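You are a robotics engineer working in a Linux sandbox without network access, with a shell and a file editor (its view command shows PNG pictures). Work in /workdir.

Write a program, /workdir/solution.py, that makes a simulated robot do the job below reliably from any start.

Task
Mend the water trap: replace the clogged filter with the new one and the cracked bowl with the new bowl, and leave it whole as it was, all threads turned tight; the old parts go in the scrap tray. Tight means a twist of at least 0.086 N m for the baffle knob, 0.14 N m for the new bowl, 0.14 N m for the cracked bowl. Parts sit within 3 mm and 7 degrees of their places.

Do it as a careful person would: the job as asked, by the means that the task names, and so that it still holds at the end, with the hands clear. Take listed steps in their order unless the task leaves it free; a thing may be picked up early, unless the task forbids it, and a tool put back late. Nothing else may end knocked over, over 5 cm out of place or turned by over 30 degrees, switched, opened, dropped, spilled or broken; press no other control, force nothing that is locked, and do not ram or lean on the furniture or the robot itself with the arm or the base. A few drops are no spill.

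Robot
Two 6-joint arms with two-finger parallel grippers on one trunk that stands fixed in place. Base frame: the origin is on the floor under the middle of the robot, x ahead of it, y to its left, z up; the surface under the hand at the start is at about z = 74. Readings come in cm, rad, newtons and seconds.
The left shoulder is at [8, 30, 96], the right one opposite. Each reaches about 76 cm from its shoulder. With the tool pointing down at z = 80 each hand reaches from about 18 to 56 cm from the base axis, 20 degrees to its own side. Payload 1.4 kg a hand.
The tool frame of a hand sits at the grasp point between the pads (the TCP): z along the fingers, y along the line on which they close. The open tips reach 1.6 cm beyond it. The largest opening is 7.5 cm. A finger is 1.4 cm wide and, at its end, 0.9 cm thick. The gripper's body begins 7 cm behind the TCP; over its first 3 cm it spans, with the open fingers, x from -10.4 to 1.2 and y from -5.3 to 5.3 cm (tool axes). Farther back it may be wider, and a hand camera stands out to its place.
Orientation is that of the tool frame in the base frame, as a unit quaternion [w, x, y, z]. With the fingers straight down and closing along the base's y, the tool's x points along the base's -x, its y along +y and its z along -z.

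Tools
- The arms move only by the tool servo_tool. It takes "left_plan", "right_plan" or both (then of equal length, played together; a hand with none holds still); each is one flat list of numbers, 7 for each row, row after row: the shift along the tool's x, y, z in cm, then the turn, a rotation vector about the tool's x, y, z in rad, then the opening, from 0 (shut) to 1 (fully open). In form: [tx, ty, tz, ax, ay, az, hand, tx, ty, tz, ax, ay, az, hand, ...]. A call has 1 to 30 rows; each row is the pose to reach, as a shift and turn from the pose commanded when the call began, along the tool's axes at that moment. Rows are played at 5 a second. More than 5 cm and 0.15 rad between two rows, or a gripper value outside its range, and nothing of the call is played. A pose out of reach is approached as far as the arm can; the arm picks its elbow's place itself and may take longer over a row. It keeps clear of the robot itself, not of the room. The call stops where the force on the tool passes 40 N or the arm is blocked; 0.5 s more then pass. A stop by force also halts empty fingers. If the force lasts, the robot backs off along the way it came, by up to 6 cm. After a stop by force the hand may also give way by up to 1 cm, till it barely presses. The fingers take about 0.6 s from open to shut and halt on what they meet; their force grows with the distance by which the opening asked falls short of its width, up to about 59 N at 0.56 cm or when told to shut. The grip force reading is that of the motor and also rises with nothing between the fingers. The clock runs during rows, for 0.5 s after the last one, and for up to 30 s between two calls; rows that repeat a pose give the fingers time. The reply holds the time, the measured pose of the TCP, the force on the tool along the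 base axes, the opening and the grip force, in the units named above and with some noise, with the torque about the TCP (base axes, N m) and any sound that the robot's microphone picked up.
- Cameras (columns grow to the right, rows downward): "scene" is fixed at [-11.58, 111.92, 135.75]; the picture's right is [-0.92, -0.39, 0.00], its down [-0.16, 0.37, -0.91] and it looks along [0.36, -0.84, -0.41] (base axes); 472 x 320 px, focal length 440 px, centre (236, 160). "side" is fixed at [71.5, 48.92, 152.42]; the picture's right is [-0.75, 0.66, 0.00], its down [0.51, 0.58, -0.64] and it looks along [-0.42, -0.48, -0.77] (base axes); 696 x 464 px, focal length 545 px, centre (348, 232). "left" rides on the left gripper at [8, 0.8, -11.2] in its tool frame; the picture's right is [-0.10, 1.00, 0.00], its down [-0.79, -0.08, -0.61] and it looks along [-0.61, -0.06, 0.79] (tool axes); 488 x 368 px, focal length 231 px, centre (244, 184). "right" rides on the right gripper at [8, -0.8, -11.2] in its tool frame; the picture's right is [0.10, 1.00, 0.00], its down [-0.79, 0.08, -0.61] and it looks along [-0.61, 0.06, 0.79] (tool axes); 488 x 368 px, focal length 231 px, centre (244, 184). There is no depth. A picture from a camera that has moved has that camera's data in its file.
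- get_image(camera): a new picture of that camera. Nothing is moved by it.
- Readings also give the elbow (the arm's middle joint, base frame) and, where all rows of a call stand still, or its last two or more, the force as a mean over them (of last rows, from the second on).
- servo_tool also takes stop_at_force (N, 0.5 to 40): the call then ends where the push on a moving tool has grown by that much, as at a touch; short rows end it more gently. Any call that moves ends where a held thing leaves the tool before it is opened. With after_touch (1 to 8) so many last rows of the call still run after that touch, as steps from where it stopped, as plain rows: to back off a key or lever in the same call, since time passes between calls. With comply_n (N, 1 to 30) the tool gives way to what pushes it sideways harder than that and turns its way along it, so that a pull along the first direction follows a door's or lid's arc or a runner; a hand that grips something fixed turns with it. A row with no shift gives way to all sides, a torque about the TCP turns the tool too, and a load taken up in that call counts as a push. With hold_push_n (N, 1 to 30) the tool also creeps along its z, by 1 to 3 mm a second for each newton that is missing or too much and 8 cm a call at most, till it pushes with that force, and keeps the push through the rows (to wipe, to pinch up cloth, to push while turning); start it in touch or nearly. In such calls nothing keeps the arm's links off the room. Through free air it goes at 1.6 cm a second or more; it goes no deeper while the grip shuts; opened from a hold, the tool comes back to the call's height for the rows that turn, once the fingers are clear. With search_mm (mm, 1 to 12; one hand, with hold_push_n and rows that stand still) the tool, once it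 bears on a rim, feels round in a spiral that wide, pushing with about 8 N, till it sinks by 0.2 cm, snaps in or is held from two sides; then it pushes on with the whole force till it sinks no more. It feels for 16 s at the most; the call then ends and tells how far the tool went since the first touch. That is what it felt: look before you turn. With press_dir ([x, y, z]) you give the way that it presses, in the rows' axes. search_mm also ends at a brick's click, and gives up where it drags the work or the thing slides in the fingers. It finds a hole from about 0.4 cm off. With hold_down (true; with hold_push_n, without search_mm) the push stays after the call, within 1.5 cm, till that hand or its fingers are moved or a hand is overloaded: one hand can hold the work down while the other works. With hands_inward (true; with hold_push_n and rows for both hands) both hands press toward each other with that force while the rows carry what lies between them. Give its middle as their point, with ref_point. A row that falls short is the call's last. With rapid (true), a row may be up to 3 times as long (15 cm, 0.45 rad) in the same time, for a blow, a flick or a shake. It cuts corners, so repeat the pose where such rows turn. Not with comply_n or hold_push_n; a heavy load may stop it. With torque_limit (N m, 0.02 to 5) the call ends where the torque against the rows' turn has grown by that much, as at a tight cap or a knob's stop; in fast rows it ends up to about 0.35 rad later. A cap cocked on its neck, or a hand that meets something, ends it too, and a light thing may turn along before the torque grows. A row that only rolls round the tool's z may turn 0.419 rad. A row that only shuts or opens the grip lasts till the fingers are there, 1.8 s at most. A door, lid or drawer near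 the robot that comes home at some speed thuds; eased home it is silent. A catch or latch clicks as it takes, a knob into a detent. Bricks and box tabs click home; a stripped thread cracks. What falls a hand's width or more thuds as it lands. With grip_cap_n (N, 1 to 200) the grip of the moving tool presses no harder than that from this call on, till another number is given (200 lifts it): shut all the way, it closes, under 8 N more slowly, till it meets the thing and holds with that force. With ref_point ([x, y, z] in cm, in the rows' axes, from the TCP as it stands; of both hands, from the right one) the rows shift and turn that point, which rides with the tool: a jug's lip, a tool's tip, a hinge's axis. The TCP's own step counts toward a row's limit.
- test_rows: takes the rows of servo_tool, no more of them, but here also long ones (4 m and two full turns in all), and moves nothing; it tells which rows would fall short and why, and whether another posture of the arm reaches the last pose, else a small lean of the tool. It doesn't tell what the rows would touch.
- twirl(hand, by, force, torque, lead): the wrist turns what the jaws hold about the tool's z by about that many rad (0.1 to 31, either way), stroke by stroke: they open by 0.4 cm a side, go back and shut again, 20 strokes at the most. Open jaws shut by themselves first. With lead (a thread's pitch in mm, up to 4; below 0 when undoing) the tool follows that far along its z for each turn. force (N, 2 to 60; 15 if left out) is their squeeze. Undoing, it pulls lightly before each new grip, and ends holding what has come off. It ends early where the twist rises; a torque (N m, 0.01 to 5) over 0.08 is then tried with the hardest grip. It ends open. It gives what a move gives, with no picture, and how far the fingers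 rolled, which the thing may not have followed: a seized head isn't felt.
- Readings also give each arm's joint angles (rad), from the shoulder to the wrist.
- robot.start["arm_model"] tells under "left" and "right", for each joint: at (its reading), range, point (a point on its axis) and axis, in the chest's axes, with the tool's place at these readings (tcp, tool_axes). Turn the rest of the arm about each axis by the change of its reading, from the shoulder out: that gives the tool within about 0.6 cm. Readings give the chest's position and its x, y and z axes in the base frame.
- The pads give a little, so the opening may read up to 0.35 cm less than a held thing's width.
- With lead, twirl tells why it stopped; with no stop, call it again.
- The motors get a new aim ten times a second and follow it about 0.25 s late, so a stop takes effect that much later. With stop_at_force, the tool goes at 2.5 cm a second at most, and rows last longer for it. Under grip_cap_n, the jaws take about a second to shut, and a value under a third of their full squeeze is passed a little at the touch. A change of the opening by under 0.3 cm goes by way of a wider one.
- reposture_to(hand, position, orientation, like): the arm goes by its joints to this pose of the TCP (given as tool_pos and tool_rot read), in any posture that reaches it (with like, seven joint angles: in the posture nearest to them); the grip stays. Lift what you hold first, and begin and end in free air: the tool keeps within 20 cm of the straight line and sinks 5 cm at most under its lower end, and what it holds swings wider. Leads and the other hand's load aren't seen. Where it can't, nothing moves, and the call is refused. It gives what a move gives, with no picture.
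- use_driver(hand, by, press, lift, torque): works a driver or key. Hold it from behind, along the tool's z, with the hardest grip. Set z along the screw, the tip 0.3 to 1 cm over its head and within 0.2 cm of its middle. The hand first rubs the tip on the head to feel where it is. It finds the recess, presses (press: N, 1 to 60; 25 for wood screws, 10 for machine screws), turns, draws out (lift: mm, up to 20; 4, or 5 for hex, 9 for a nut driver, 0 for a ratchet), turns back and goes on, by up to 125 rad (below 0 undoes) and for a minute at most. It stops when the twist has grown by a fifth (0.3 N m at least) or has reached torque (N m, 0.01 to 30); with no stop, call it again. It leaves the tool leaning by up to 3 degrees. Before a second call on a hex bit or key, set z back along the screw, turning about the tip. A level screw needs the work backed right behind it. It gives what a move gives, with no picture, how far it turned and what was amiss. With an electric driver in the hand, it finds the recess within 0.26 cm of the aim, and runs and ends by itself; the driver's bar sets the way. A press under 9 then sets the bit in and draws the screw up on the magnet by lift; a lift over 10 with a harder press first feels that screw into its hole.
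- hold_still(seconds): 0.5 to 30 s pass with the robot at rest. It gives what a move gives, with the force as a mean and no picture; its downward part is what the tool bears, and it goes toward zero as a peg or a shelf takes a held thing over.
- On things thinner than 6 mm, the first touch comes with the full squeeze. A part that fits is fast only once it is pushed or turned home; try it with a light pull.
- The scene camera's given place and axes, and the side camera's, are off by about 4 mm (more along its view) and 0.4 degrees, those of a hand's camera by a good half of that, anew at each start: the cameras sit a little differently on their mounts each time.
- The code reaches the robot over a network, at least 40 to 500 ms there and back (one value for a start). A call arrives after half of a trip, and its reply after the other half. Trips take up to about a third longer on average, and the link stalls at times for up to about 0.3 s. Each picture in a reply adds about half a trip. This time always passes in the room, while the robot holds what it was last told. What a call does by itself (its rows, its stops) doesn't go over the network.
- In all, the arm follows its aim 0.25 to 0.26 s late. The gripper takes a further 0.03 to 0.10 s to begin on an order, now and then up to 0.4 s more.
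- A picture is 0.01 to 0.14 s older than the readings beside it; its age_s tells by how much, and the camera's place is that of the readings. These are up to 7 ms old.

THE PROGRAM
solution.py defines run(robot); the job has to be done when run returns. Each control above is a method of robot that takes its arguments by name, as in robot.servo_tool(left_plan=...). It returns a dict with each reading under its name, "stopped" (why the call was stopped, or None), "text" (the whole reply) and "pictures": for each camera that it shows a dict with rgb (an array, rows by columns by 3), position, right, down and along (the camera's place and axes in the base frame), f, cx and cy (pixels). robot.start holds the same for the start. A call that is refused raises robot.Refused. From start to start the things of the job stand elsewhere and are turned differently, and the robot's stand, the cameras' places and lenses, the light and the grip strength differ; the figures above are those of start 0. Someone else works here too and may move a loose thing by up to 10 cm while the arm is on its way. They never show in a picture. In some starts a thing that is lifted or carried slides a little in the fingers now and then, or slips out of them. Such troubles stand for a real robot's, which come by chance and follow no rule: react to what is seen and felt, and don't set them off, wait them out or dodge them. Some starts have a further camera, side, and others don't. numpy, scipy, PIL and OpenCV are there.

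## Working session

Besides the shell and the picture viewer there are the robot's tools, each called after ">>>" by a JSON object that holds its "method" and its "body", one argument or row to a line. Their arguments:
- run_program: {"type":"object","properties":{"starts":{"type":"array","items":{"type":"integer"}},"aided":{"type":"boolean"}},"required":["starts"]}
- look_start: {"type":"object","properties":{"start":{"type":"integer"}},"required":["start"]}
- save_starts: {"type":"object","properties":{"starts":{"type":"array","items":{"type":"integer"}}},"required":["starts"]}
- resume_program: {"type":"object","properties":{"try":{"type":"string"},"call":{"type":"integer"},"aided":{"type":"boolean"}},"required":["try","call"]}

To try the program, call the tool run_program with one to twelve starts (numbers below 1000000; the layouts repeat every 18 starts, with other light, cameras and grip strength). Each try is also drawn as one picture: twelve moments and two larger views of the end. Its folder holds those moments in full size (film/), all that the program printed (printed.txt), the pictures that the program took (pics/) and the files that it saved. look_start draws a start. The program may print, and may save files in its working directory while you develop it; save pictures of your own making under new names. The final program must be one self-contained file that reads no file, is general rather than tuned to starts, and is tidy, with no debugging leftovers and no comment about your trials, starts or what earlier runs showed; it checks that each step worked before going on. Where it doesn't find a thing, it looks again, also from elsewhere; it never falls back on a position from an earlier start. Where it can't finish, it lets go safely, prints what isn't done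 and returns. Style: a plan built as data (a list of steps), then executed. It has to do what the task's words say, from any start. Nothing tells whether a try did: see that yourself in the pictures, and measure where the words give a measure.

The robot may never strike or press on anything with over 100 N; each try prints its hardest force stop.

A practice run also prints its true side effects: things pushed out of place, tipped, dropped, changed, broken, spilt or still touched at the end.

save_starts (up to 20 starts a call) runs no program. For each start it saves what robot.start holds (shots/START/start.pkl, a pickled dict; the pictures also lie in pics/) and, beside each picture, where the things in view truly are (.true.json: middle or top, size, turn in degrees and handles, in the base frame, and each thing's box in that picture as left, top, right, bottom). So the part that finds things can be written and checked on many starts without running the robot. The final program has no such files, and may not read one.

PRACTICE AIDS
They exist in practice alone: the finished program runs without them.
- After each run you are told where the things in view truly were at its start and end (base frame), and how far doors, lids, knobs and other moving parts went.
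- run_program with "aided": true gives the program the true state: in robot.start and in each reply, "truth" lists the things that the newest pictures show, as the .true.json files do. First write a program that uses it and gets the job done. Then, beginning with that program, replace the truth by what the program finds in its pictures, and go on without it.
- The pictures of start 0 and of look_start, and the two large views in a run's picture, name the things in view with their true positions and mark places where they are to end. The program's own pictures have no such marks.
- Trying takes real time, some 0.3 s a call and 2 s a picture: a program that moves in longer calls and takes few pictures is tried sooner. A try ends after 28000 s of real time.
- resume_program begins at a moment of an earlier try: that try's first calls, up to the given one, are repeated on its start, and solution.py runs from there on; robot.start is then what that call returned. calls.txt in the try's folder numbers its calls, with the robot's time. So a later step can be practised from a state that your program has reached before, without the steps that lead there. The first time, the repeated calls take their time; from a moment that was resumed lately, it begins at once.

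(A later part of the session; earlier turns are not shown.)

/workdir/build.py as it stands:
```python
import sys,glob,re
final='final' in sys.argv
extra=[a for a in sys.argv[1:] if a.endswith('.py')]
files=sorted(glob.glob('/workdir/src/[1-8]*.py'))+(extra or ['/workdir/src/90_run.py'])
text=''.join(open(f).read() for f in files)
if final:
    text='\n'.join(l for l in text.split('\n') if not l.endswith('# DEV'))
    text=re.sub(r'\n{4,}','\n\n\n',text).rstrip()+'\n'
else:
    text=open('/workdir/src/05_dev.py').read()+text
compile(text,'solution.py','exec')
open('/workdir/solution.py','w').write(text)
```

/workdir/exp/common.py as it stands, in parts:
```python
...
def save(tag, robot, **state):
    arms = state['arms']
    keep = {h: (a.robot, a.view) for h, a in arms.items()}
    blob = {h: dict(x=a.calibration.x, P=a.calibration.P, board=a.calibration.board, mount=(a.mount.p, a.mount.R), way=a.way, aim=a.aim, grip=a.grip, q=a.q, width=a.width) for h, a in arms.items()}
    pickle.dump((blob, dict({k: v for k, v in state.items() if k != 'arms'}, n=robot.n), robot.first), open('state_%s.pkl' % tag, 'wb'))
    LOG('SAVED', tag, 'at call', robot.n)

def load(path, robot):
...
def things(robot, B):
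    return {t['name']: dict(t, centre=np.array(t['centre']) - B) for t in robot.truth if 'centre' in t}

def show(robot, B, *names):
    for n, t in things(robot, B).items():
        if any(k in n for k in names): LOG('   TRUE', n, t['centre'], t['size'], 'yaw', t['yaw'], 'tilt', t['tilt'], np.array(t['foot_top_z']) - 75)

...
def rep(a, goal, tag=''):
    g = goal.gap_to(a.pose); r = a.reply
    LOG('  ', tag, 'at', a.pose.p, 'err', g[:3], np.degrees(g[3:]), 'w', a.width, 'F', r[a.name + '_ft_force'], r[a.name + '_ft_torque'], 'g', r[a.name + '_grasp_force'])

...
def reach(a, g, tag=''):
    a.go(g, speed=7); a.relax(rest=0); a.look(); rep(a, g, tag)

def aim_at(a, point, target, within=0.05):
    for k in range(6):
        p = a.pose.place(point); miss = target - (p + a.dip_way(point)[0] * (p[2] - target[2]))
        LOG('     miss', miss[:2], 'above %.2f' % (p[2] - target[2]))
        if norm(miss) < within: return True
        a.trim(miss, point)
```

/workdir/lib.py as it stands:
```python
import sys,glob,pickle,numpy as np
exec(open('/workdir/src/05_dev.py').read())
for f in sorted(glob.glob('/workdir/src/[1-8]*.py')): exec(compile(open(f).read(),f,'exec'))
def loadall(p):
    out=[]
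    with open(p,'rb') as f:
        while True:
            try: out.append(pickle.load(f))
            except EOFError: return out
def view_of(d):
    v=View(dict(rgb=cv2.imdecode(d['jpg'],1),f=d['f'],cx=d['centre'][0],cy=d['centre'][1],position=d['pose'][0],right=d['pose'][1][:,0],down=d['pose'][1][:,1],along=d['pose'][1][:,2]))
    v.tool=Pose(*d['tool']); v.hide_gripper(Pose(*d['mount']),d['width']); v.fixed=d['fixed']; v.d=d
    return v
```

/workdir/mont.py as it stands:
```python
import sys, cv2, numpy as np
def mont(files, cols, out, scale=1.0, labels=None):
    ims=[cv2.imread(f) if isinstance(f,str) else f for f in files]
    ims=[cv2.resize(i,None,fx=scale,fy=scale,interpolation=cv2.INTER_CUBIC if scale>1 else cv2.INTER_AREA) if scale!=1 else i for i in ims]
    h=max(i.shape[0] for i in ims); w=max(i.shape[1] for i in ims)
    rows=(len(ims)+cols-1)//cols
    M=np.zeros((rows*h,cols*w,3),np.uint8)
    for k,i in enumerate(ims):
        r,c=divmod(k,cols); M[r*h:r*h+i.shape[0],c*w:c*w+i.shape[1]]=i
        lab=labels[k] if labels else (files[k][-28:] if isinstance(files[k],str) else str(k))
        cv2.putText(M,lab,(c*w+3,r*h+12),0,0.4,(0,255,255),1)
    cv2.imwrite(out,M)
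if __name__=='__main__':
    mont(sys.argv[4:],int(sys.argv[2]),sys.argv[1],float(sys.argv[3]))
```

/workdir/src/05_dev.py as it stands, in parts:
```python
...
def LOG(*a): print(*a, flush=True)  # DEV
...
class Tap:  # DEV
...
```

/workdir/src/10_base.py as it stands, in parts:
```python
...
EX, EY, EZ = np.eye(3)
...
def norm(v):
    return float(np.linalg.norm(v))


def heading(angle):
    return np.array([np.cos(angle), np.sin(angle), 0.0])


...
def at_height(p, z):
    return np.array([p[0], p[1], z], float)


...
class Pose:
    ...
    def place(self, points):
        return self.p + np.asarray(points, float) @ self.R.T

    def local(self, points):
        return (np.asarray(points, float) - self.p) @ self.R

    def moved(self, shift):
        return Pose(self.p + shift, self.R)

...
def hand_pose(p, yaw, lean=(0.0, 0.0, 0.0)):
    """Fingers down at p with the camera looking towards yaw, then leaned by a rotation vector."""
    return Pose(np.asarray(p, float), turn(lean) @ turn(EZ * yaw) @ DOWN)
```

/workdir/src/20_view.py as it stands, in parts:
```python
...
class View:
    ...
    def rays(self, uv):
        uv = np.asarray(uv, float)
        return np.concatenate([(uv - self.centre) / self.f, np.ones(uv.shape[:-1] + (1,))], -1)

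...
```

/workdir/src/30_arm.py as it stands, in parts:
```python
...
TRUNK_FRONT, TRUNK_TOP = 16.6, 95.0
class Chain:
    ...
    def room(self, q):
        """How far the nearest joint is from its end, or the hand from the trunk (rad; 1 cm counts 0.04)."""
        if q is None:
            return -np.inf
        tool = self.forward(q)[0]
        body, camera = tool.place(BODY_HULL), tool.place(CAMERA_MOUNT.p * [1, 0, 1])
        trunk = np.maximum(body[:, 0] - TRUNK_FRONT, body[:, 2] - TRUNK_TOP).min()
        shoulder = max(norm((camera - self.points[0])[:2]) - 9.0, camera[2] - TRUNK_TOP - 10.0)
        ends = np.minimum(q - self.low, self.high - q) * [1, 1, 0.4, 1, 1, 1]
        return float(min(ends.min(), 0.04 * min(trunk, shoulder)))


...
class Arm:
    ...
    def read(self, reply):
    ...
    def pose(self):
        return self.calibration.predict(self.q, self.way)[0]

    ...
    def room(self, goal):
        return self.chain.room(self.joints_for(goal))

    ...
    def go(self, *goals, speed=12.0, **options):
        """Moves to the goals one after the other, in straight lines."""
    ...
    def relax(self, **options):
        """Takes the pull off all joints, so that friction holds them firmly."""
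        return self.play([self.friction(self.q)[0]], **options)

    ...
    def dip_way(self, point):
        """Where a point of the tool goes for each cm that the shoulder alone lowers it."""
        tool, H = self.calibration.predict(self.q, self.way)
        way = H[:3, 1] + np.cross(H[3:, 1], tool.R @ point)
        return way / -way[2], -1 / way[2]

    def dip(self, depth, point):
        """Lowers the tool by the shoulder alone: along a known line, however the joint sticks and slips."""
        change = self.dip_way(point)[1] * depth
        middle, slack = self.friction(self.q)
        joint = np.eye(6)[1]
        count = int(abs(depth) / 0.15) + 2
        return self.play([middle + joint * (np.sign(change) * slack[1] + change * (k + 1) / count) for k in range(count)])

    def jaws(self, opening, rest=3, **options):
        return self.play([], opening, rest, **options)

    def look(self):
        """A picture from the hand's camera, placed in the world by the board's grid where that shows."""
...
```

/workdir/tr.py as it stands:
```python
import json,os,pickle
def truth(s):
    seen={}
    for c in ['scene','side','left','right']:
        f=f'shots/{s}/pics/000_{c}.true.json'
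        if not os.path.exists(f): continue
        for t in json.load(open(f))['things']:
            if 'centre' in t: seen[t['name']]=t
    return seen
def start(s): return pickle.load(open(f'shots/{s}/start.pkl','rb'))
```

```bash
cd /workdir; cat exp/e9.py; ls runs/018_start14 runs/018_start14/pics | head -50; tail -40 runs/018_start14/printed.txt; python3 -c "
import tr
for s in range(18):
    t=tr.truth(s); st=tr.start(s)
    B=t['repair board']['centre']
    print(s, 'side' in st['pictures'], 'B',B[:2], {k[:9]:(round(v['centre'][0],1),round(v['centre'][1],1),round(v['centre'][2],1),round(v['tilt'])) for k,v in t.items() if k in ('new filter','new bowl','scrap tray','cracked bowl')}, t.get('scrap tray',{}).get('yaw'))
print(t.keys())
"
```

```text
import re
def run(robot):
    robot = Tap(robot); B = np.zeros(3)
    arms = {n: Arm(robot, n, B) for n in ('left', 'right')}
    arms['right'].go(hand_pose(np.array([30, -45, 98]), -0.5))
    a = arms['left']; out = []
    for y in (28, 12, 42):
        for yaw in (-2.0, -1.4, -0.7, 0, 0.7, 1.4):
            for lean in (0, 0.35):
                for z in (76, 80, 84, 88, 93):
                    if y != 28 and (lean or z in (80, 93)): continue
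                    xs = np.linspace(34, 12, 29)
                    poses = [hand_pose([x, y, z], yaw, EY * lean) for x in xs]
                    poses = [hand_pose([34, 28, 90], 0)] + poses
                    origin, plan = a.chain.forward(a.aim)[0].inverse(), []
                    for g in poses:
                        step = origin @ g; plan += [*step.p, *turn_of(step.R), 1.0]
                    t = robot.robot.test_rows(left_plan=[float(v) for v in plan])['text']
                    m = re.search(r'\(row (\d+): ([^;]*);', t)
                    x = xs[int(m.group(1)) - 2] if m else 0
                    out.append((y, yaw, lean, z, x, m.group(2) if m else ''))
                LOG(y, yaw, lean, [(o[3], round(float(o[4]), 1), o[5][-12:]) for o in out if o[:3] == (y, yaw, lean)])
    pickle.dump(out, open('body.pkl', 'wb'))
runs/018_start14:
calls.pkl
calls.txt
film
film.png
pics
printed.txt
solution.py
state_h.pkl
views.pkl

runs/018_start14/pics:
201_left.json
201_left.png
206_left.json
206_left.png
209_left.json
209_left.png
212_left.json
212_left.png
215_left.json
215_left.png
217_left.json
217_left.png
218_left.json
218_left.png
219_left.json
219_left.png
220_left.json
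220_left.png
    at [-8.54 18.41 11.97] err [0. 0. 0.] [ 0.  0. -0.] w 7.51 F [-2.6, 1.3, -0.2] [0.06, 0.01, -0.03] g 0.1
[0.25 0.25 0.25 0.33 0.33 0.25]
y3 0.43632224503440414 0.059723540046816556
fix left pw 0.88 n 491 surprise 1 [ 0.01  0.06 -0.01] [ 0.09 -0.06 -0.02]
fix left pw 0.77 n 428 surprise 2 [0.02 0.05 0.03] [ 0.23 -0.06  0.12]
    at [-14.01  22.56   4.96] err [-0.11 -0.04 -0.04] [ 0.16 -0.   -0.07] w 7.51 F [-0.9, 0.3, 0.6] [0.02, -0.06, -0.04] g 0.1
   [174 servo_tool t=458] stopped in row 6 (left hand): the force on the tool passed its limit at 51 N (the readings are from after the stop); the commanded pose is now the measured one []
fix left pw 0.79 n 411 surprise 1 [ 0.01  0.02 -0.  ] [ 0.09 -0.07  0.06]
   new filter at [-14.03  22.52   4.51] err [-0.13 -0.08  3.21] [-2.31  0.29 -0.26] w 7.45 F [1.3, 1.0, 0.0] [-0.09, -0.2, 0.05] g 0.1
fix left pw 0.82 n 485 surprise 2 [-0.01  0.01  0.  ] [-0.01  0.01  0.08]
    at [-14.04  22.52   4.51] err [0. 0. 0.] [-0. -0. -0.] w 0.0 F [1.1, 0.7, -0.1] [-0.03, -0.02, 0.0] g 0.1
   TRUE new filter [-13.9  22.6   0.2] [1.9, 1.9, 2.4] yaw -87.0 tilt 0 [-1.   1.4]
fix left pw 0.83 n 1210 surprise 5 [0.14 0.05 0.07] [-0.04 -0.19  0.13]
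   TRUE new filter [-13.9  22.6   0.2] [1.9, 1.9, 2.4] yaw -87.0 tilt 0 [-1.   1.4]
   TRUE water trap head [-5.4  1.5  3.7] [7.6, 5.3, 7.5] yaw -90.0 tilt 0 [0.  7.5]
SAVED h at call 180
fix left pw 0.82 n 1205 surprise 0 [ 0. -0.  0.] [-0.   -0.01  0.  ]
fix left pw 0.84 n 1221 surprise 0 [ 0.   -0.01  0.  ] [-0.   -0.01  0.  ]
fix left pw 0.87 n 1206 surprise 0 [-0.01  0.    0.  ] [-0. -0.  0.]
held [20.88  9.02 13.16] 0
Traceback (most recent call last):
  File "solution.py", line 810, in run
    pt = put(robot, B, a, 'new filter', 2.4, tip, mid, 0.7)
  File "solution.py", line 792, in put
    g = Pose(tip - way * 0.6 - R @ pt, R); a.go(g.moved(EZ * 1.5)); reach(a, g, 'hover')
                                           ~~~~^^^^^^^^^^^^^^^^^^^
  File "solution.py", line 621, in go
    path += self.line([goal], speed, path[-1] if path else None)
            ~~~~~~~~~^^^^^^^^^^^^^^^^^^^^^^^^^^^^^^^^^^^^^^^^^^^
  File "solution.py", line 563, in line
    raise Trouble(f"the {self.name} arm does not reach {np.round(goal.p, 1)}")
<run_path>.Trouble: the left arm does not reach [  0.2 -10.3  17.9]
0 True B [35.5, 10.0] {'new filte': (27.9, 35.4, 75.2, 0), 'new bowl': (24.7, 21.6, 78.6, 0), 'cracked b': (30.5, 11.5, 81.6, 0), 'scrap tra': (31.0, -3.0, 76.2, 0)} -90.0
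1 True B [35.5, 5.0] {'new filte': (22.4, 21.4, 76.2, 0), 'new bowl': (42.8, 12.6, 78.6, 0), 'cracked b': (30.5, 6.5, 81.6, 0), 'scrap tra': (31.0, -8.0, 76.2, 0)} -90.0
2 True B [35.5, -5.0] {'new filte': (22.1, -6.9, 76.2, 0), 'new bowl': (37.3, -4.5, 78.6, 0), 'cracked b': (30.5, -3.5, 81.6, 0), 'scrap tra': (31.0, -18.0, 76.2, 0)} -90.0
3 True B [45.5, -10.0] {'new filte': (38.0, 9.2, 76.2, 0), 'new bowl': (50.0, -0.5, 78.6, 0), 'cracked b': (40.5, -8.5, 81.6, 0), 'scrap tra': (41.0, -23.0, 76.2, 0)} -90.0
4 True B [45.5, 5.0] {'new filte': (42.9, -3.0, 76.2, 0), 'new bowl': (45.6, 28.6, 77.6, 0), 'cracked b': (40.5, 6.5, 81.6, 0), 'scrap tra': (52.2, 10.7, 76.2, 0)} 172.0
5 True B [45.5, 10.0] {'new filte': (40.0, 33.7, 75.2, 0), 'new bowl': (36.4, 21.1, 78.6, 0), 'cracked b': (40.5, 11.5, 81.6, 0), 'scrap tra': (41.0, -3.0, 76.2, 0)} -90.0
6 True B [50.5, 0.0] {'new filte': (38.6, 3.2, 76.2, 0), 'new bowl': (36.9, 26.2, 76.1, 92), 'cracked b': (45.5, 1.5, 81.6, 0), 'scrap tra': (46.0, -13.0, 76.2, 0)} -90.0
7 True B [45.5, -10.0] {'new filte': (50.3, 5.5, 76.2, 0), 'new bowl': (42.8, 6.7, 78.6, 0), 'cracked b': (40.5, -8.5, 81.6, 0), 'scrap tra': (41.0, -23.0, 76.2, 0)} -90.0
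8 True B [40.5, 10.0] {'new filte': (40.2, 24.4, 76.2, 0), 'new bowl': (42.8, 14.4, 78.6, 0), 'cracked b': (35.5, 11.5, 81.6, 0), 'scrap tra': (36.0, -3.0, 76.2, 0)} -90.0
9 True B [35.5, -5.0] {'new filte': (40.9, 6.5, 76.2, 0), 'new bowl': (38.8, -4.4, 78.6, 0), 'cracked b': (30.5, -3.5, 81.6, 0), 'scrap tra': (31.0, -18.0, 76.2, 0)} -90.0
10 True B [50.5, -10.0] {'new filte': (52.6, 8.3, 76.2, 0), 'new bowl': (56.5, 0.7, 78.6, 0), 'cracked b': (45.5, -8.5, 81.6, 0), 'scrap tra': (46.0, -23.0, 76.2, 0)} -90.0
11 True B [35.5, 5.0] {'new filte': (41.1, 9.8, 76.2, 0), 'new bowl': (30.2, 24.4, 78.6, 0), 'cracked b': (30.5, 6.5, 81.6, 0), 'scrap tra': (31.0, -8.0, 76.2, 0)} -90.0
12 True B [40.5, -5.0] {'new filte': (45.7, 6.8, 76.2, 0), 'new bowl': (35.7, 12.7, 78.6, 0), 'cracked b': (35.5, -3.5, 81.6, 0), 'scrap tra': (36.0, -18.0, 76.2, 0)} -90.0
13 True B [40.5, 5.0] {'new filte': (28.2, 8.3, 76.2, 0), 'new bowl': (26.9, 29.5, 77.6, 0), 'cracked b': (35.5, 6.5, 81.6, 0), 'scrap tra': (36.0, -8.0, 76.2, 0)} -90.0
14 True B [35.5, 5.0] {'new filte': (21.6, 27.6, 75.2, 0), 'new bowl': (28.7, 23.0, 78.6, 0), 'cracked b': (30.5, 6.5, 81.6, 0), 'scrap tra': (31.0, -8.0, 76.2, 0)} -90.0
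15 True B [35.5, -10.0] {'new filte': (39.9, -7.2, 76.2, 0), 'new bowl': (34.8, 9.7, 78.6, 0), 'cracked b': (30.5, -8.5, 81.6, 0), 'scrap tra': (31.0, -23.0, 76.2, 0)} -90.0
16 True B [40.5, 5.0] {'new filte': (22.9, 14.7, 75.2, 0), 'new bowl': (26.4, 5.6, 78.6, 0), 'cracked b': (35.5, 6.5, 81.6, 0), 'scrap tra': (36.0, -8.0, 76.2, 0)} -90.0
17 True B [45.5, -5.0] {'new filte': (53.2, 1.2, 76.2, 0), 'new bowl': (39.2, 14.2, 78.6, 0), 'cracked b': (40.5, -3.5, 81.6, 0), 'scrap tra': (41.0, -18.0, 76.2, 0)} -90.0
dict_keys(['new filter', 'new bowl', 'cracked bowl', 'scrap tray', 'water trap head', 'repair board'])
```

View /workdir/start0/pics/000_scene.png

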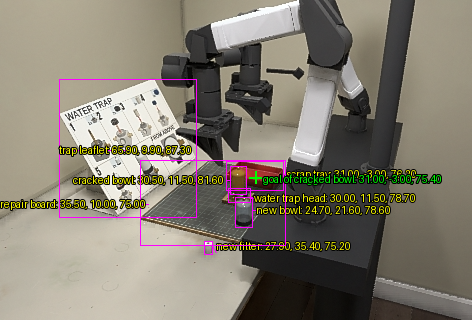

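View /workdir/start0/pics/000_side.png

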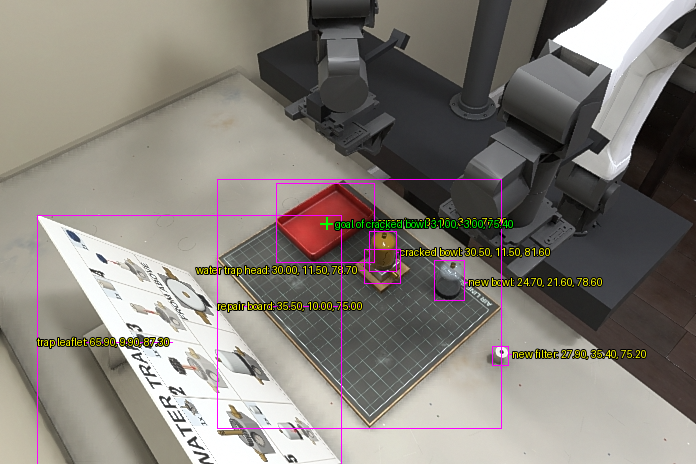

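```bash
cd /workdir; python3 mont.py view/a.png 3 1.0 runs/018_start14/pics/20[169]_left.png runs/018_start14/pics/21[257]_left.png; ls runs/015_start14/pics | head -80 | tr '\n' ' '; cat runs/015_start14/printed.txt | grep -v '^fix' | tail -70
```

```text
000_left.json 000_left.png 000_right.json 000_right.png 000_scene.json 000_scene.png 000_side.json 000_side.png 004_left.json 004_left.png 007_left.json 007_left.png 010_left.json 010_left.png 015_left.json 015_left.png 022_left.json 022_left.png 031_left.json 031_left.png 040_left.json 040_left.png 049_left.json 049_left.png 056_left.json 056_left.png 059_left.json 059_left.png 062_left.json 062_left.png 066_left.json 066_left.png 070_left.json 070_left.png 077_left.json 077_left.png 086_left.json 086_left.png 095_left.json 095_left.png 104_left.json 104_left.png 112_left.json 112_left.png 121_left.json 121_left.png 129_left.json 129_left.png 137_left.json 137_left.png 145_left.json 145_left.png 153_left.json 153_left.png 159_left.json 159_left.png 161_left.json 161_left.png 163_left.json 163_left.png 167_left.json 167_left.png 173_left.json 173_left.png 176_left.json 176_left.png 180_left.json 180_left.png 184_left.json 184_left.png 186_left.json 186_left.png 188_left.json 188_left.png 191_left.json 191_left.png 194_left.json 194_left.png 196_left.json 196_left.png anchor [0.   1.99 0.  ] [23.75 32.05 33.81]
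anchor [0.   1.99 0.  ] [25.26 28.97 30.01]
anchor [0. 0. 0.] [17.14 17.74 27.27]
   bowl at [-5.04  1.66  6.46] err [-0.04  0.16 -0.04] [ 0.14 -0.06 -0.14] w 7.5 F [0.5, -1.0, 0.0] [0.02, 0.0, -0.01] g 0.0
  back [-0.16 -0.09 -0.09] turn [ 0.03  0.2  -0.04] lag 25.880020895979072 -0.08
   TRUE cracked bowl [-5.   1.5  6.8] [4.4, 4.3, 7.2] yaw 148.0 tilt 0 [ 3.1 10.4]
  back [-0.1  -0.02 -0.11] turn [ 0.02  0.11 -0.11] lag 19.89696282628639 -0.11
   TRUE cracked bowl [-5.   1.5  6.9] [4.4, 4.3, 7.2] yaw 26.0 tilt 0 [ 3.3 10.5]
  back [-0.09  0.02 -0.06] turn [-0.04  0.07 -0.01] lag 16.468733924484667 -0.06
   TRUE cracked bowl [-5.   1.5  7. ] [4.4, 4.3, 7.2] yaw -97.0 tilt 0 [ 3.4 10.6]
  back [-0.1  -0.03 -0.09] turn [ 0.    0.1  -0.17] lag 14.432915917529598 -0.04
   TRUE cracked bowl [-5.   1.5  7.1] [4.4, 4.3, 7.2] yaw 141.0 tilt 0 [ 3.5 10.7]
   tray at [ -0.9  -13.09   4.25] err [ 0.1  -0.09  0.65] [ 0.2  -0.09  0.16] w 4.05 F [-4.6, 4.6, -0.2] [-0.05, -0.05, -0.03] g 18.9
   TRUE cracked bowl [ -0.9 -13.1   4. ] [4.4, 4.3, 7.2] yaw -159.0 tilt 0 [0.4 7.6]
   knob at [-5.03  1.49  8.17] err [-0.03 -0.01 -0.03] [ 0.11  0.11 -0.41] w 5.56 F [-0.2, -1.0, -1.1] [-0.02, -0.02, 0.02] g 0.1
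  back [-0.17 -0.11 -0.07] turn [-0.09  0.15 -0.05] lag 17.66212644499854 -0.06
   TRUE baffle knob [-5.1  1.5  7.4] [2.6, 2.6, 1.4] yaw 148.0 tilt 1 [6.7 8.1]
  back [-0.12 -0.11  0.  ] turn [-0.02  0.17 -0.06] lag 26.48954513794144 -0.06
   TRUE baffle knob [-5.   1.5  7.4] [2.6, 2.6, 1.4] yaw 26.0 tilt 0 [6.7 8.1]
  back [-0.1   0.01 -0.13] turn [-0.02  0.06 -0.12] lag 17.54637462884179 -0.08
   TRUE baffle knob [-5.   1.5  7.5] [2.6, 2.6, 1.4] yaw -96.0 tilt 0 [6.8 8.2]
  back [-0.14 -0.05 -0.07] turn [-0.01  0.13 -0.01] lag 12.301104667968632 -0.08
   TRUE baffle knob [-5.   1.5  7.6] [2.6, 2.6, 1.4] yaw 142.0 tilt 0 [6.8 8.3]
  back [-0.1   0.   -0.06] turn [-0.02  0.04 -0.03] lag 24.30764955262954 -0.07
   TRUE baffle knob [-5.   1.5  7.6] [2.6, 2.6, 1.4] yaw 19.0 tilt 0 [6.9 8.3]
  back [-0.1   0.02 -0.11] turn [ 0.02  0.09 -0.13] lag 15.245573917548771 -0.05
   TRUE baffle knob [-5.   1.5  7.7] [2.6, 2.6, 1.4] yaw -103.0 tilt 0 [7.  8.4]
  back [-0.09  0.01 -0.07] turn [ 0.    0.09 -0.04] lag 17.024179286314833 -0.11
   TRUE baffle knob [-5.   1.5  7.8] [2.6, 2.6, 1.4] yaw 135.0 tilt 0 [7.  8.5]
  back [-0.04 -0.01 -0.05] turn [-0.01  0.05 -0.11] lag 20.084344097209605 -0.09
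   TRUE baffle knob [-5.   1.5  7.8] [2.6, 2.6, 1.4] yaw 13.0 tilt 0 [7.1 8.5]
  back [-0.15 -0.12 -0.01] turn [-0.02  0.14 -0.05] lag 19.01648865883687 -0.07
   TRUE baffle knob [-5.   1.5  7.9] [2.6, 2.6, 1.4] yaw -109.0 tilt 0 [7.2 8.6]
  back [-0.11 -0.08 -0.  ] turn [ 0.04  0.12 -0.09] lag 18.911623573661053 -0.04
   TRUE baffle knob [-5.   1.5  7.9] [2.6, 2.6, 1.4] yaw 128.0 tilt 0 [7.2 8.6]
   knob at [-4.97  1.44  8.76] err [ 0.03 -0.06  0.06] [-0.1  -0.02 -0.11] w 4.52 F [-2.2, 1.8, -0.5] [0.0, 0.01, 0.0] g 0.1
   TRUE baffle knob [-5.   1.5 10. ] [2.6, 2.6, 1.4] yaw 128.0 tilt 0 [ 9.3 10.7]
   TRUE water trap head [-5.5  1.5  3.7] [7.6, 5.3, 7.5] yaw -89.0 tilt 0 [0.  7.5]
   park at [2.92 5.95 1.57] err [-0.08 -0.05  0.07] [ 0.18  0.09 -0.23] w 2.5 F [-1.4, 0.5, -0.2] [-0.01, -0.03, -0.02] g 13.3
   filter at [-5.    1.5   6.52] err [ 0.   -0.    0.12] [0.11 0.2  0.21] w 4.52 F [-1.6, 2.6, -0.8] [-0.02, -0.03, -0.02] g 0.1
   tray at [ -8.36 -13.13   2.84] err [ 0.14 -0.13  0.14] [0.15 0.07 0.27] w 1.77 F [-1.7, 2.3, -0.6] [-0.01, 0.02, 0.0] g 13.6
   TRUE clogged filter [ -8.1 -12.9   1.6] [1.9, 1.9, 2.4] yaw -89.0 tilt 0 [0.4 2.8]
   [154 servo_tool t=429] None ["left hand out of reach, approached as far as the arm can: row 13 (row 13: the arm would meet the robot's body; short by 1.1 cm and 0.035 rad)"]
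   [156 servo_tool t=430] None ["left hand out of reach, approached as far as the arm can: row 1 (row 1: the arm would meet the robot's body; short by 1.2 cm and 0.017 rad)"]
    at [-13.08  21.04  12.15] err [ 0.82 -1.56  7.15] [ 0.45 -0.06 -2.77] w 7.48 F [2.3, -1.3, 1.1] [-0.08, -0.02, 0.04] g 0.0
   [159 servo_tool t=433] None ["left hand out of reach, approached as far as the arm can: row 1 (row 1: the arm would meet the robot's body; short by 1.0 cm and 0.017 rad)"]
   new filter at [-13.11  21.11  12.14] err [ 0.79 -1.49 10.84] [ 0.39 -0.18 -2.87] w 7.48 F [3.0, -2.0, 1.2] [-0.03, 0.01, 0.05] g 0.1
    at [-13.26  21.19  12.09] err [0. 0. 0.] [0. 0. 0.] w 0.02 F [1.6, -1.0, -0.9] [-0.06, -0.01, 0.06] g 0.1
   TRUE new filter [-13.9  22.6   0.2] [1.9, 1.9, 2.4] yaw -87.0 tilt 0 [-1.   1.4]
   [164 servo_tool t=441] None ["left hand out of reach, approached as far as the arm can: row 1 (row 1: the arm would meet the robot's body; short by 1.1 cm and 0.017 rad)"]
   TRUE new filter [-13.9  22.6   0.2] [1.9, 1.9, 2.4] yaw -87.0 tilt 0 [-1.   1.4]
   TRUE water trap head [-5.4  1.5  3.7] [7.6, 5.3, 7.5] yaw -90.0 tilt 0 [0.  7.5]
SAVED g at call 165
```

View /workdir/view/a.png

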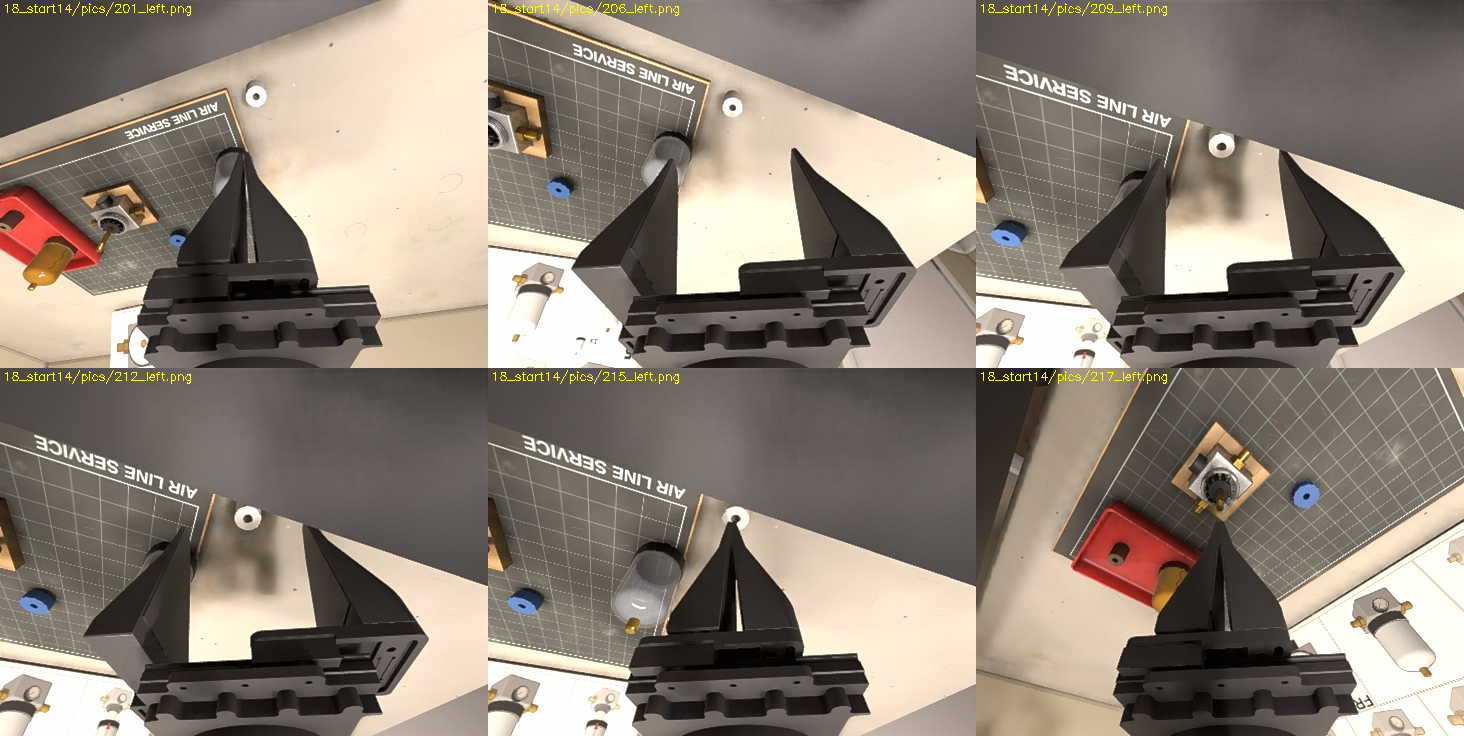

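```bash
cd /workdir; cat > t2.py <<'E'
from lib import *
V=[view_of(d) for d in loadall('runs/018_start14/views.pkl')]
B=np.array([35.5,5,75])
planes=[]
for v in V[:4]:
    g=ndi.gaussian_filter(v.grey,1.0); pts=[]
    for u in range(300,480,10):
        col=g[:,u]; k=np.argmax(np.diff(col[:220])); 
        if col[k+4]-col[k-4]>60: pts.append((u+.5,k+1.0))
    pts=np.array(pts); d=v.rays(pts)@v.pose.R.T
    s=d[:,0]/-d[:,2]
    print(v.d['n'], 'cam',v.pose.p+B,'slope',np.round(s,3))
    planes.append((v.pose.p+B,np.median(s)))
A=np.array([[1,s] for p,s in planes]); b=np.array([p[0]+s*p[2] for p,s in planes])
print(np.linalg.lstsq(A,b,rcond=None))
E
python3 t2.py; python3 - <<'E'
import sys; sys.path.insert(0,'/workdir')
from mont import mont
mont(['/workdir/shots/%d/pics/000_right.png'%s for s in range(0,36)],6,'/workdir/view/a.png',0.6,[str(s) for s in range(36)])
E
```

```text
170 cam [14.05 24.92 98.24] slope [0.18 0.18 0.18 0.18 0.18 0.18 0.18 0.18 0.18 0.18 0.18 0.18 0.18 0.18]
173 cam [13.91 24.75 91.24] slope [0.43 0.44 0.43 0.43 0.44 0.44 0.43 0.43 0.44 0.44 0.43 0.43 0.44 0.44 0.43 0.43 0.44]
176 cam [13.94 25.22 90.94] slope [0.46 0.46 0.46 0.46 0.45 0.45 0.46 0.45 0.46 0.46 0.45 0.46 0.45 0.45 0.46 0.45]
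178 cam [13.92 25.21 90.94] slope [0.46 0.46 0.46 0.46 0.46 0.46 0.46 0.46 0.46 0.46 0.46 0.46 0.46 0.46 0.46 0.46 0.46 0.46]
(array([16.29, 85.76]), array([0.]), np.int32(2), array([2.14, 0.22]))
```

View /workdir/view/a.png

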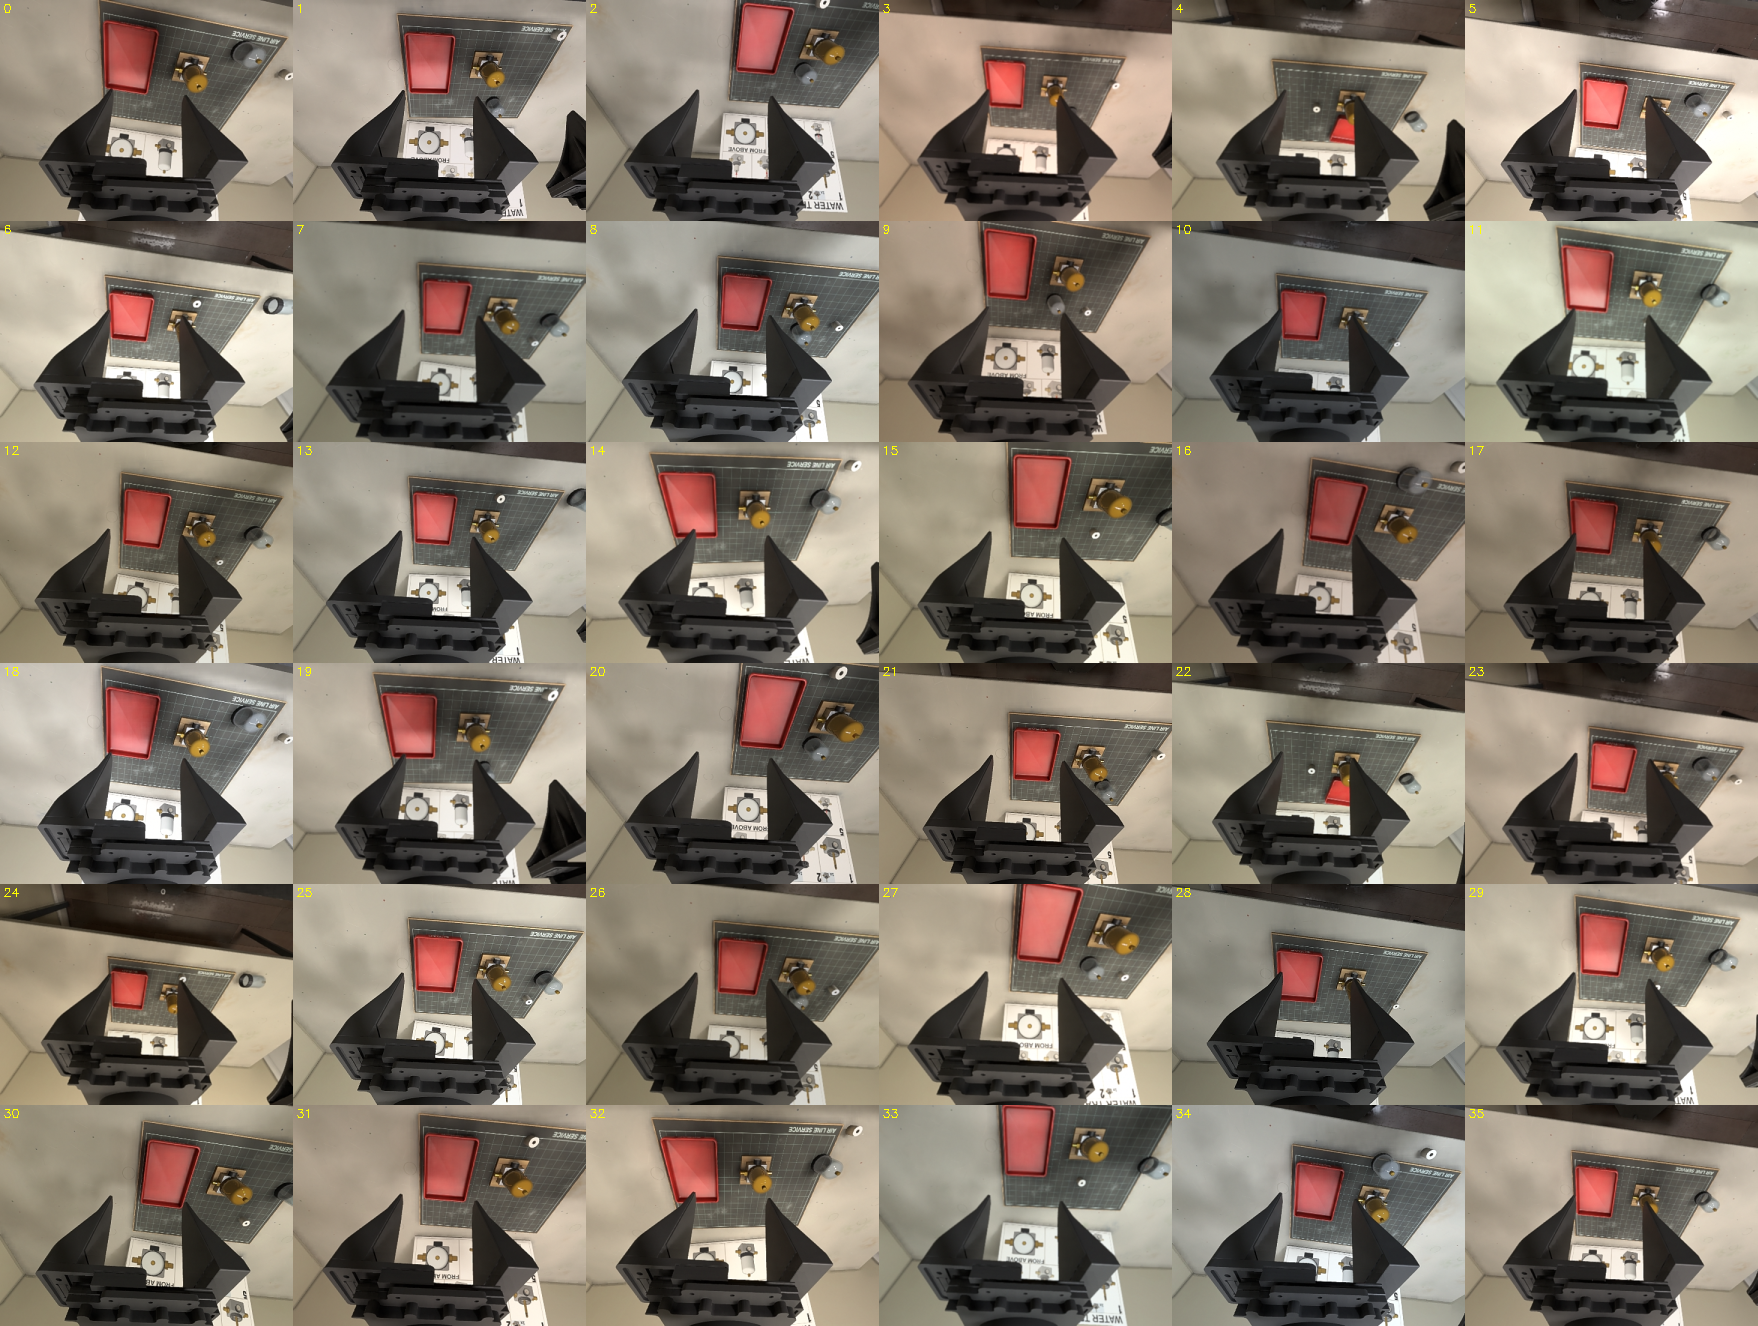

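```bash
cd /workdir; python3 - <<'E'
p='src/30_arm.py'; s=open(p).read()
s=s.replace("""        shoulder = max(norm((camera - self.points[0])[:2]) - 9.0, camera[2] - TRUNK_TOP - 10.0)
""","""        shoulder = max(norm((camera - self.points[0])[:2]) - 11.5, camera[2] - TRUNK_TOP - 10.0)
        platform = max(camera[0] - TRUNK_FRONT - 2.5, camera[2] - TRUNK_TOP + 2.0)
""").replace("0.04 * min(trunk, shoulder)))","0.04 * min(trunk, shoulder, platform)))")
open(p,'w').write(s)
E
cat > exp/e10.py <<'E'

def held(robot, B, a, name, h):
    a.look(); t = things(robot, B)[name]; P = a.pose.local(t['centre'] - EZ * h / 2)
    LOG('held', P, t['tilt']); return P

def leaned(p, yaw, lean):
    return hand_pose(p, yaw, heading(yaw + np.pi / 2) * lean)

def put(robot, B, a, name, pt, tip, R, depth):
    way = a.dip_way(pt)[0]
    g = Pose(tip - way * 0.5 - R @ pt, R); a.go(g.moved(EZ * 1.5)); reach(a, g, 'hover')
    aim_at(a, pt, tip); a.look(); aim_at(a, pt, tip); show(robot, B, name, 'head')
    above = a.pose.place(pt)[2] - tip[2]
    a.dip(above + depth, pt); a.look(); LOG('dipped', a.pose.place(pt) - tip); rep(a, g); show(robot, B, name, 'head')

def run(robot):
    robot = Tap(robot); h = 'left'
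    arms, st = load('/workdir/runs/015_start14/state_g.pkl', robot); a = arms[h]; B = st['B']; mid = st['yaw']
    a.unsure = np.ones(6)
    C = np.array([-5.0, 1.5, 0]); H = lambda p, z, y=mid, l=0.0: leaned(at_height(p, z), y, l)
    keep = a.chain.room; a.chain.room = lambda q: 1.0
    a.go(H(a.pose.p + [5, -3, 0], 12, 0.0), opening=7.5); rep(a, a.pose); a.chain.room = keep
    a.go(H(a.pose.p + [3, 5, 0], 15, 0.8)); a.go(H(a.pose.p + [0, -2, 0], 12, 0.4))
    F = np.array([21.6, 27.6, 75.2]) - B; L = 0.55
    for y in np.arange(-1, 1.5, 0.25): LOG(y, [round(a.room(H(F, z, y, L)), 2) for z in (12, 6, 0.9)], [round(a.room(H(C, z, y - 1.5, L)), 2) for z in (12, 6)])
    y3 = 0.75
    a.go(H(F, 12, y3, L), opening=4.5); a.look(); reach(a, H(F, 5, y3, L)); reach(a, H(F, 0.9, y3, L), 'new filter'); a.jaws(0, grip_cap_n=12); a.look(); rep(a, a.pose); show(robot, B, 'new f')
    pt = a.pose.local(at_height(F, -1.0))
    a.go(H(F, 12, y3, L), H(C, 12, mid, L)); a.look(); show(robot, B, 'new f', 'head'); LOG('pt', pt); held(robot, B, a, 'new filter', 2.4)
    save('h', robot, arms=arms, B=B, yaw=mid, pt=pt)
    tip = at_height(C, 7.5)
    put(robot, B, a, 'new filter', pt, tip, H(C, 0, mid, L).R, 0.5)
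    g = Pose(at_height(C, 4.5) - a.pose.R @ pt, a.pose.R); a.go(g, speed=3); rep(a, g, 'down'); a.look(); show(robot, B, 'new f', 'head')
    a.relax(); a.jaws(4.5); a.look(); show(robot, B, 'new f', 'head')
    P = things(robot, B)['baffle knob']['centre']
    a.go(H(C, 11, mid, L), H(P, 11)); a.look(); P = things(robot, B)['baffle knob']['centre']; reach(a, H(P, 1.8), 'knob'); a.jaws(0, grip_cap_n=12); a.look()
    pt = held(robot, B, a, 'baffle knob', 1.4)
    a.go(H(P, 11), H(C, 11))
    save('i', robot, arms=arms, B=B, yaw=mid, pt=pt)
    put(robot, B, a, 'baffle knob', pt, tip, H(C, 0).R, 0.4)
    a.jaws(4.5); a.look(); show(robot, B, 'knob', 'head')
    save('j', robot, arms=arms, B=B, yaw=mid)
E
python3 build.py exp/common.py exp/e10.py
```

```text
(no output)
```

>>> {"method": "resume_program", "body": {
  "try": "015_start14",
  "call": 165,
  "aided": true
}}

```text
start 14: the program crashed; ended at 462 s after 13 calls; force stops 0; side effects: trap filter is still touched; picture: runs/019_start14/film.png
truly, at the start (base frame, cm): new filter middle [21.6, 27.6, 75.2], turned -87.0 degrees; new bowl middle [28.7, 23.0, 78.6], turned 38.0 degrees; cracked bowl middle [30.5, 6.5, 81.6], turned -90.0 degrees; scrap tray top [31.0, -8.0, 75.4], turned -90.0 degrees; water trap head middle [30.0, 6.5, 78.7], turned -90.0 degrees; scrap tray middle [31.0, -8.0, 76.2], turned -90.0 degrees; repair board middle [35.5, 5.0, 75.0], turned -90.0 degrees; trap leaflet middle [66.8, 4.8, 87.3], turned -86.0 degrees
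truly, at the end (base frame, cm): swirl vane middle [30.5, 6.4, 78.6], turned -90.0 degrees; new filter middle [21.5, 27.7, 75.2], turned -88.0 degrees; baffle knob middle [38.3, 10.9, 75.7], turned 129.0 degrees; new bowl middle [28.7, 23.0, 78.6], turned 38.0 degrees; clogged filter middle [27.2, -8.3, 76.6], turned -90.0 degrees; cracked bowl middle [34.6, -7.4, 79.0], turned -162.0 degrees; scrap tray top [31.0, -8.0, 75.4], turned -90.0 degrees; water trap head middle [30.1, 6.5, 78.7], turned -90.0 degrees; repair board middle [35.5, 5.0, 75.0], turned -90.0 degrees; scrap tray middle [31.0, -8.0, 76.2], turned -90.0 degrees
    at [-8.61 18.41 11.99] err [0. 0. 0.] [-0. -0.  0.] w 7.51 F [-2.5, 1.4, -0.2] [0.06, 0.01, -0.03] g 0.1
-1.0 [0.07, 0.06, 0.06] [-0.03, -0.03]
-0.75 [0.12, 0.06, 0.06] [0.03, 0.02]
-0.5 [0.13, 0.06, 0.06] [0.12, 0.12]
-0.25 [0.13, 0.06, 0.06] [0.13, 0.23]
0.0 [0.13, 0.06, 0.06] [0.01, 0.17]
0.25 [0.14, 0.06, 0.06] [-0.1, 0.07]
0.5 [0.14, 0.07, 0.07] [-0.16, 0.0]
0.75 [0.12, 0.07, 0.07] [-0.18, -0.02]
1.0 [0.07, 0.07, 0.07] [-0.16, 0.01]
1.25 [0.02, 0.03, 0.03] [-0.08, 0.08]
fix left pw 0.86 n 840 surprise 9 [ 0.13  0.15 -0.08] [ 0.47 -0.34 -0.26]
fix left pw 0.92 n 882 surprise 3 [ 0.03  0.02 -0.11] [ 0.03 -0.1  -0.12]
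    at [-14.07  22.57   4.99] err [-0.17 -0.03 -0.01] [-0.07  0.18 -0.06] w 4.48 F [0.6, 0.3, 0.3] [-0.05, 0.0, 0.02] g 0.0
fix left pw 0.87 n 828 surprise 1 [ 0.01  0.04 -0.01] [ 0.07 -0.04 -0.  ]
   new filter at [-14.38  22.49   1.71] err [-0.48 -0.11  0.81] [-0.49  1.77 -0.03] w 4.48 F [-0.6, 0.9, 2.5] [-0.03, -0.08, 0.01] g 0.1
fix left pw 0.85 n 830 surprise 1 [ 0. -0.  0.] [-0.02 -0.01  0.04]
    at [-14.36  22.48   1.7 ] err [0. 0. 0.] [-0.  0.  0.] w 1.8 F [-0.4, -0.4, 0.9] [0.02, 0.02, 0.01] g 11.7
   TRUE new filter [-14.   22.7   0.2] [1.9, 1.9, 2.4] yaw -88.0 tilt 0 [-1.   1.4]
Traceback (most recent call last):
  File "solution.py", line 810, in run
    a.go(H(F, 12, y3, L), H(C, 12, mid, L)); a.look(); show(robot, B, 'new f', 'head'); LOG('pt', pt); held(robot, B, a, 'new filter', 2.4)
    ~~~~^^^^^^^^^^^^^^^^^^^^^^^^^^^^^^^^^^^
  File "solution.py", line 622, in go
    path += self.line([goal], speed, path[-1] if path else None)
            ~~~~~~~~~^^^^^^^^^^^^^^^^^^^^^^^^^^^^^^^^^^^^^^^^^^^
  File "solution.py", line 564, in line
    raise Trouble(f"the {self.name} arm does not reach {np.round(goal.p, 1)}")
<run_path>.Trouble: the left arm does not reach [-6.5  5.  12. ]
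```

```bash
cd /workdir; ls runs/019_start14/pics; python3 mont.py view/a.png 2 1.6 $(ls runs/019_start14/pics/*left.png | tail -4)
```

```text
201_left.json
201_left.png
206_left.json
206_left.png
209_left.json
209_left.png
212_left.json
212_left.png
214_left.json
214_left.png
```

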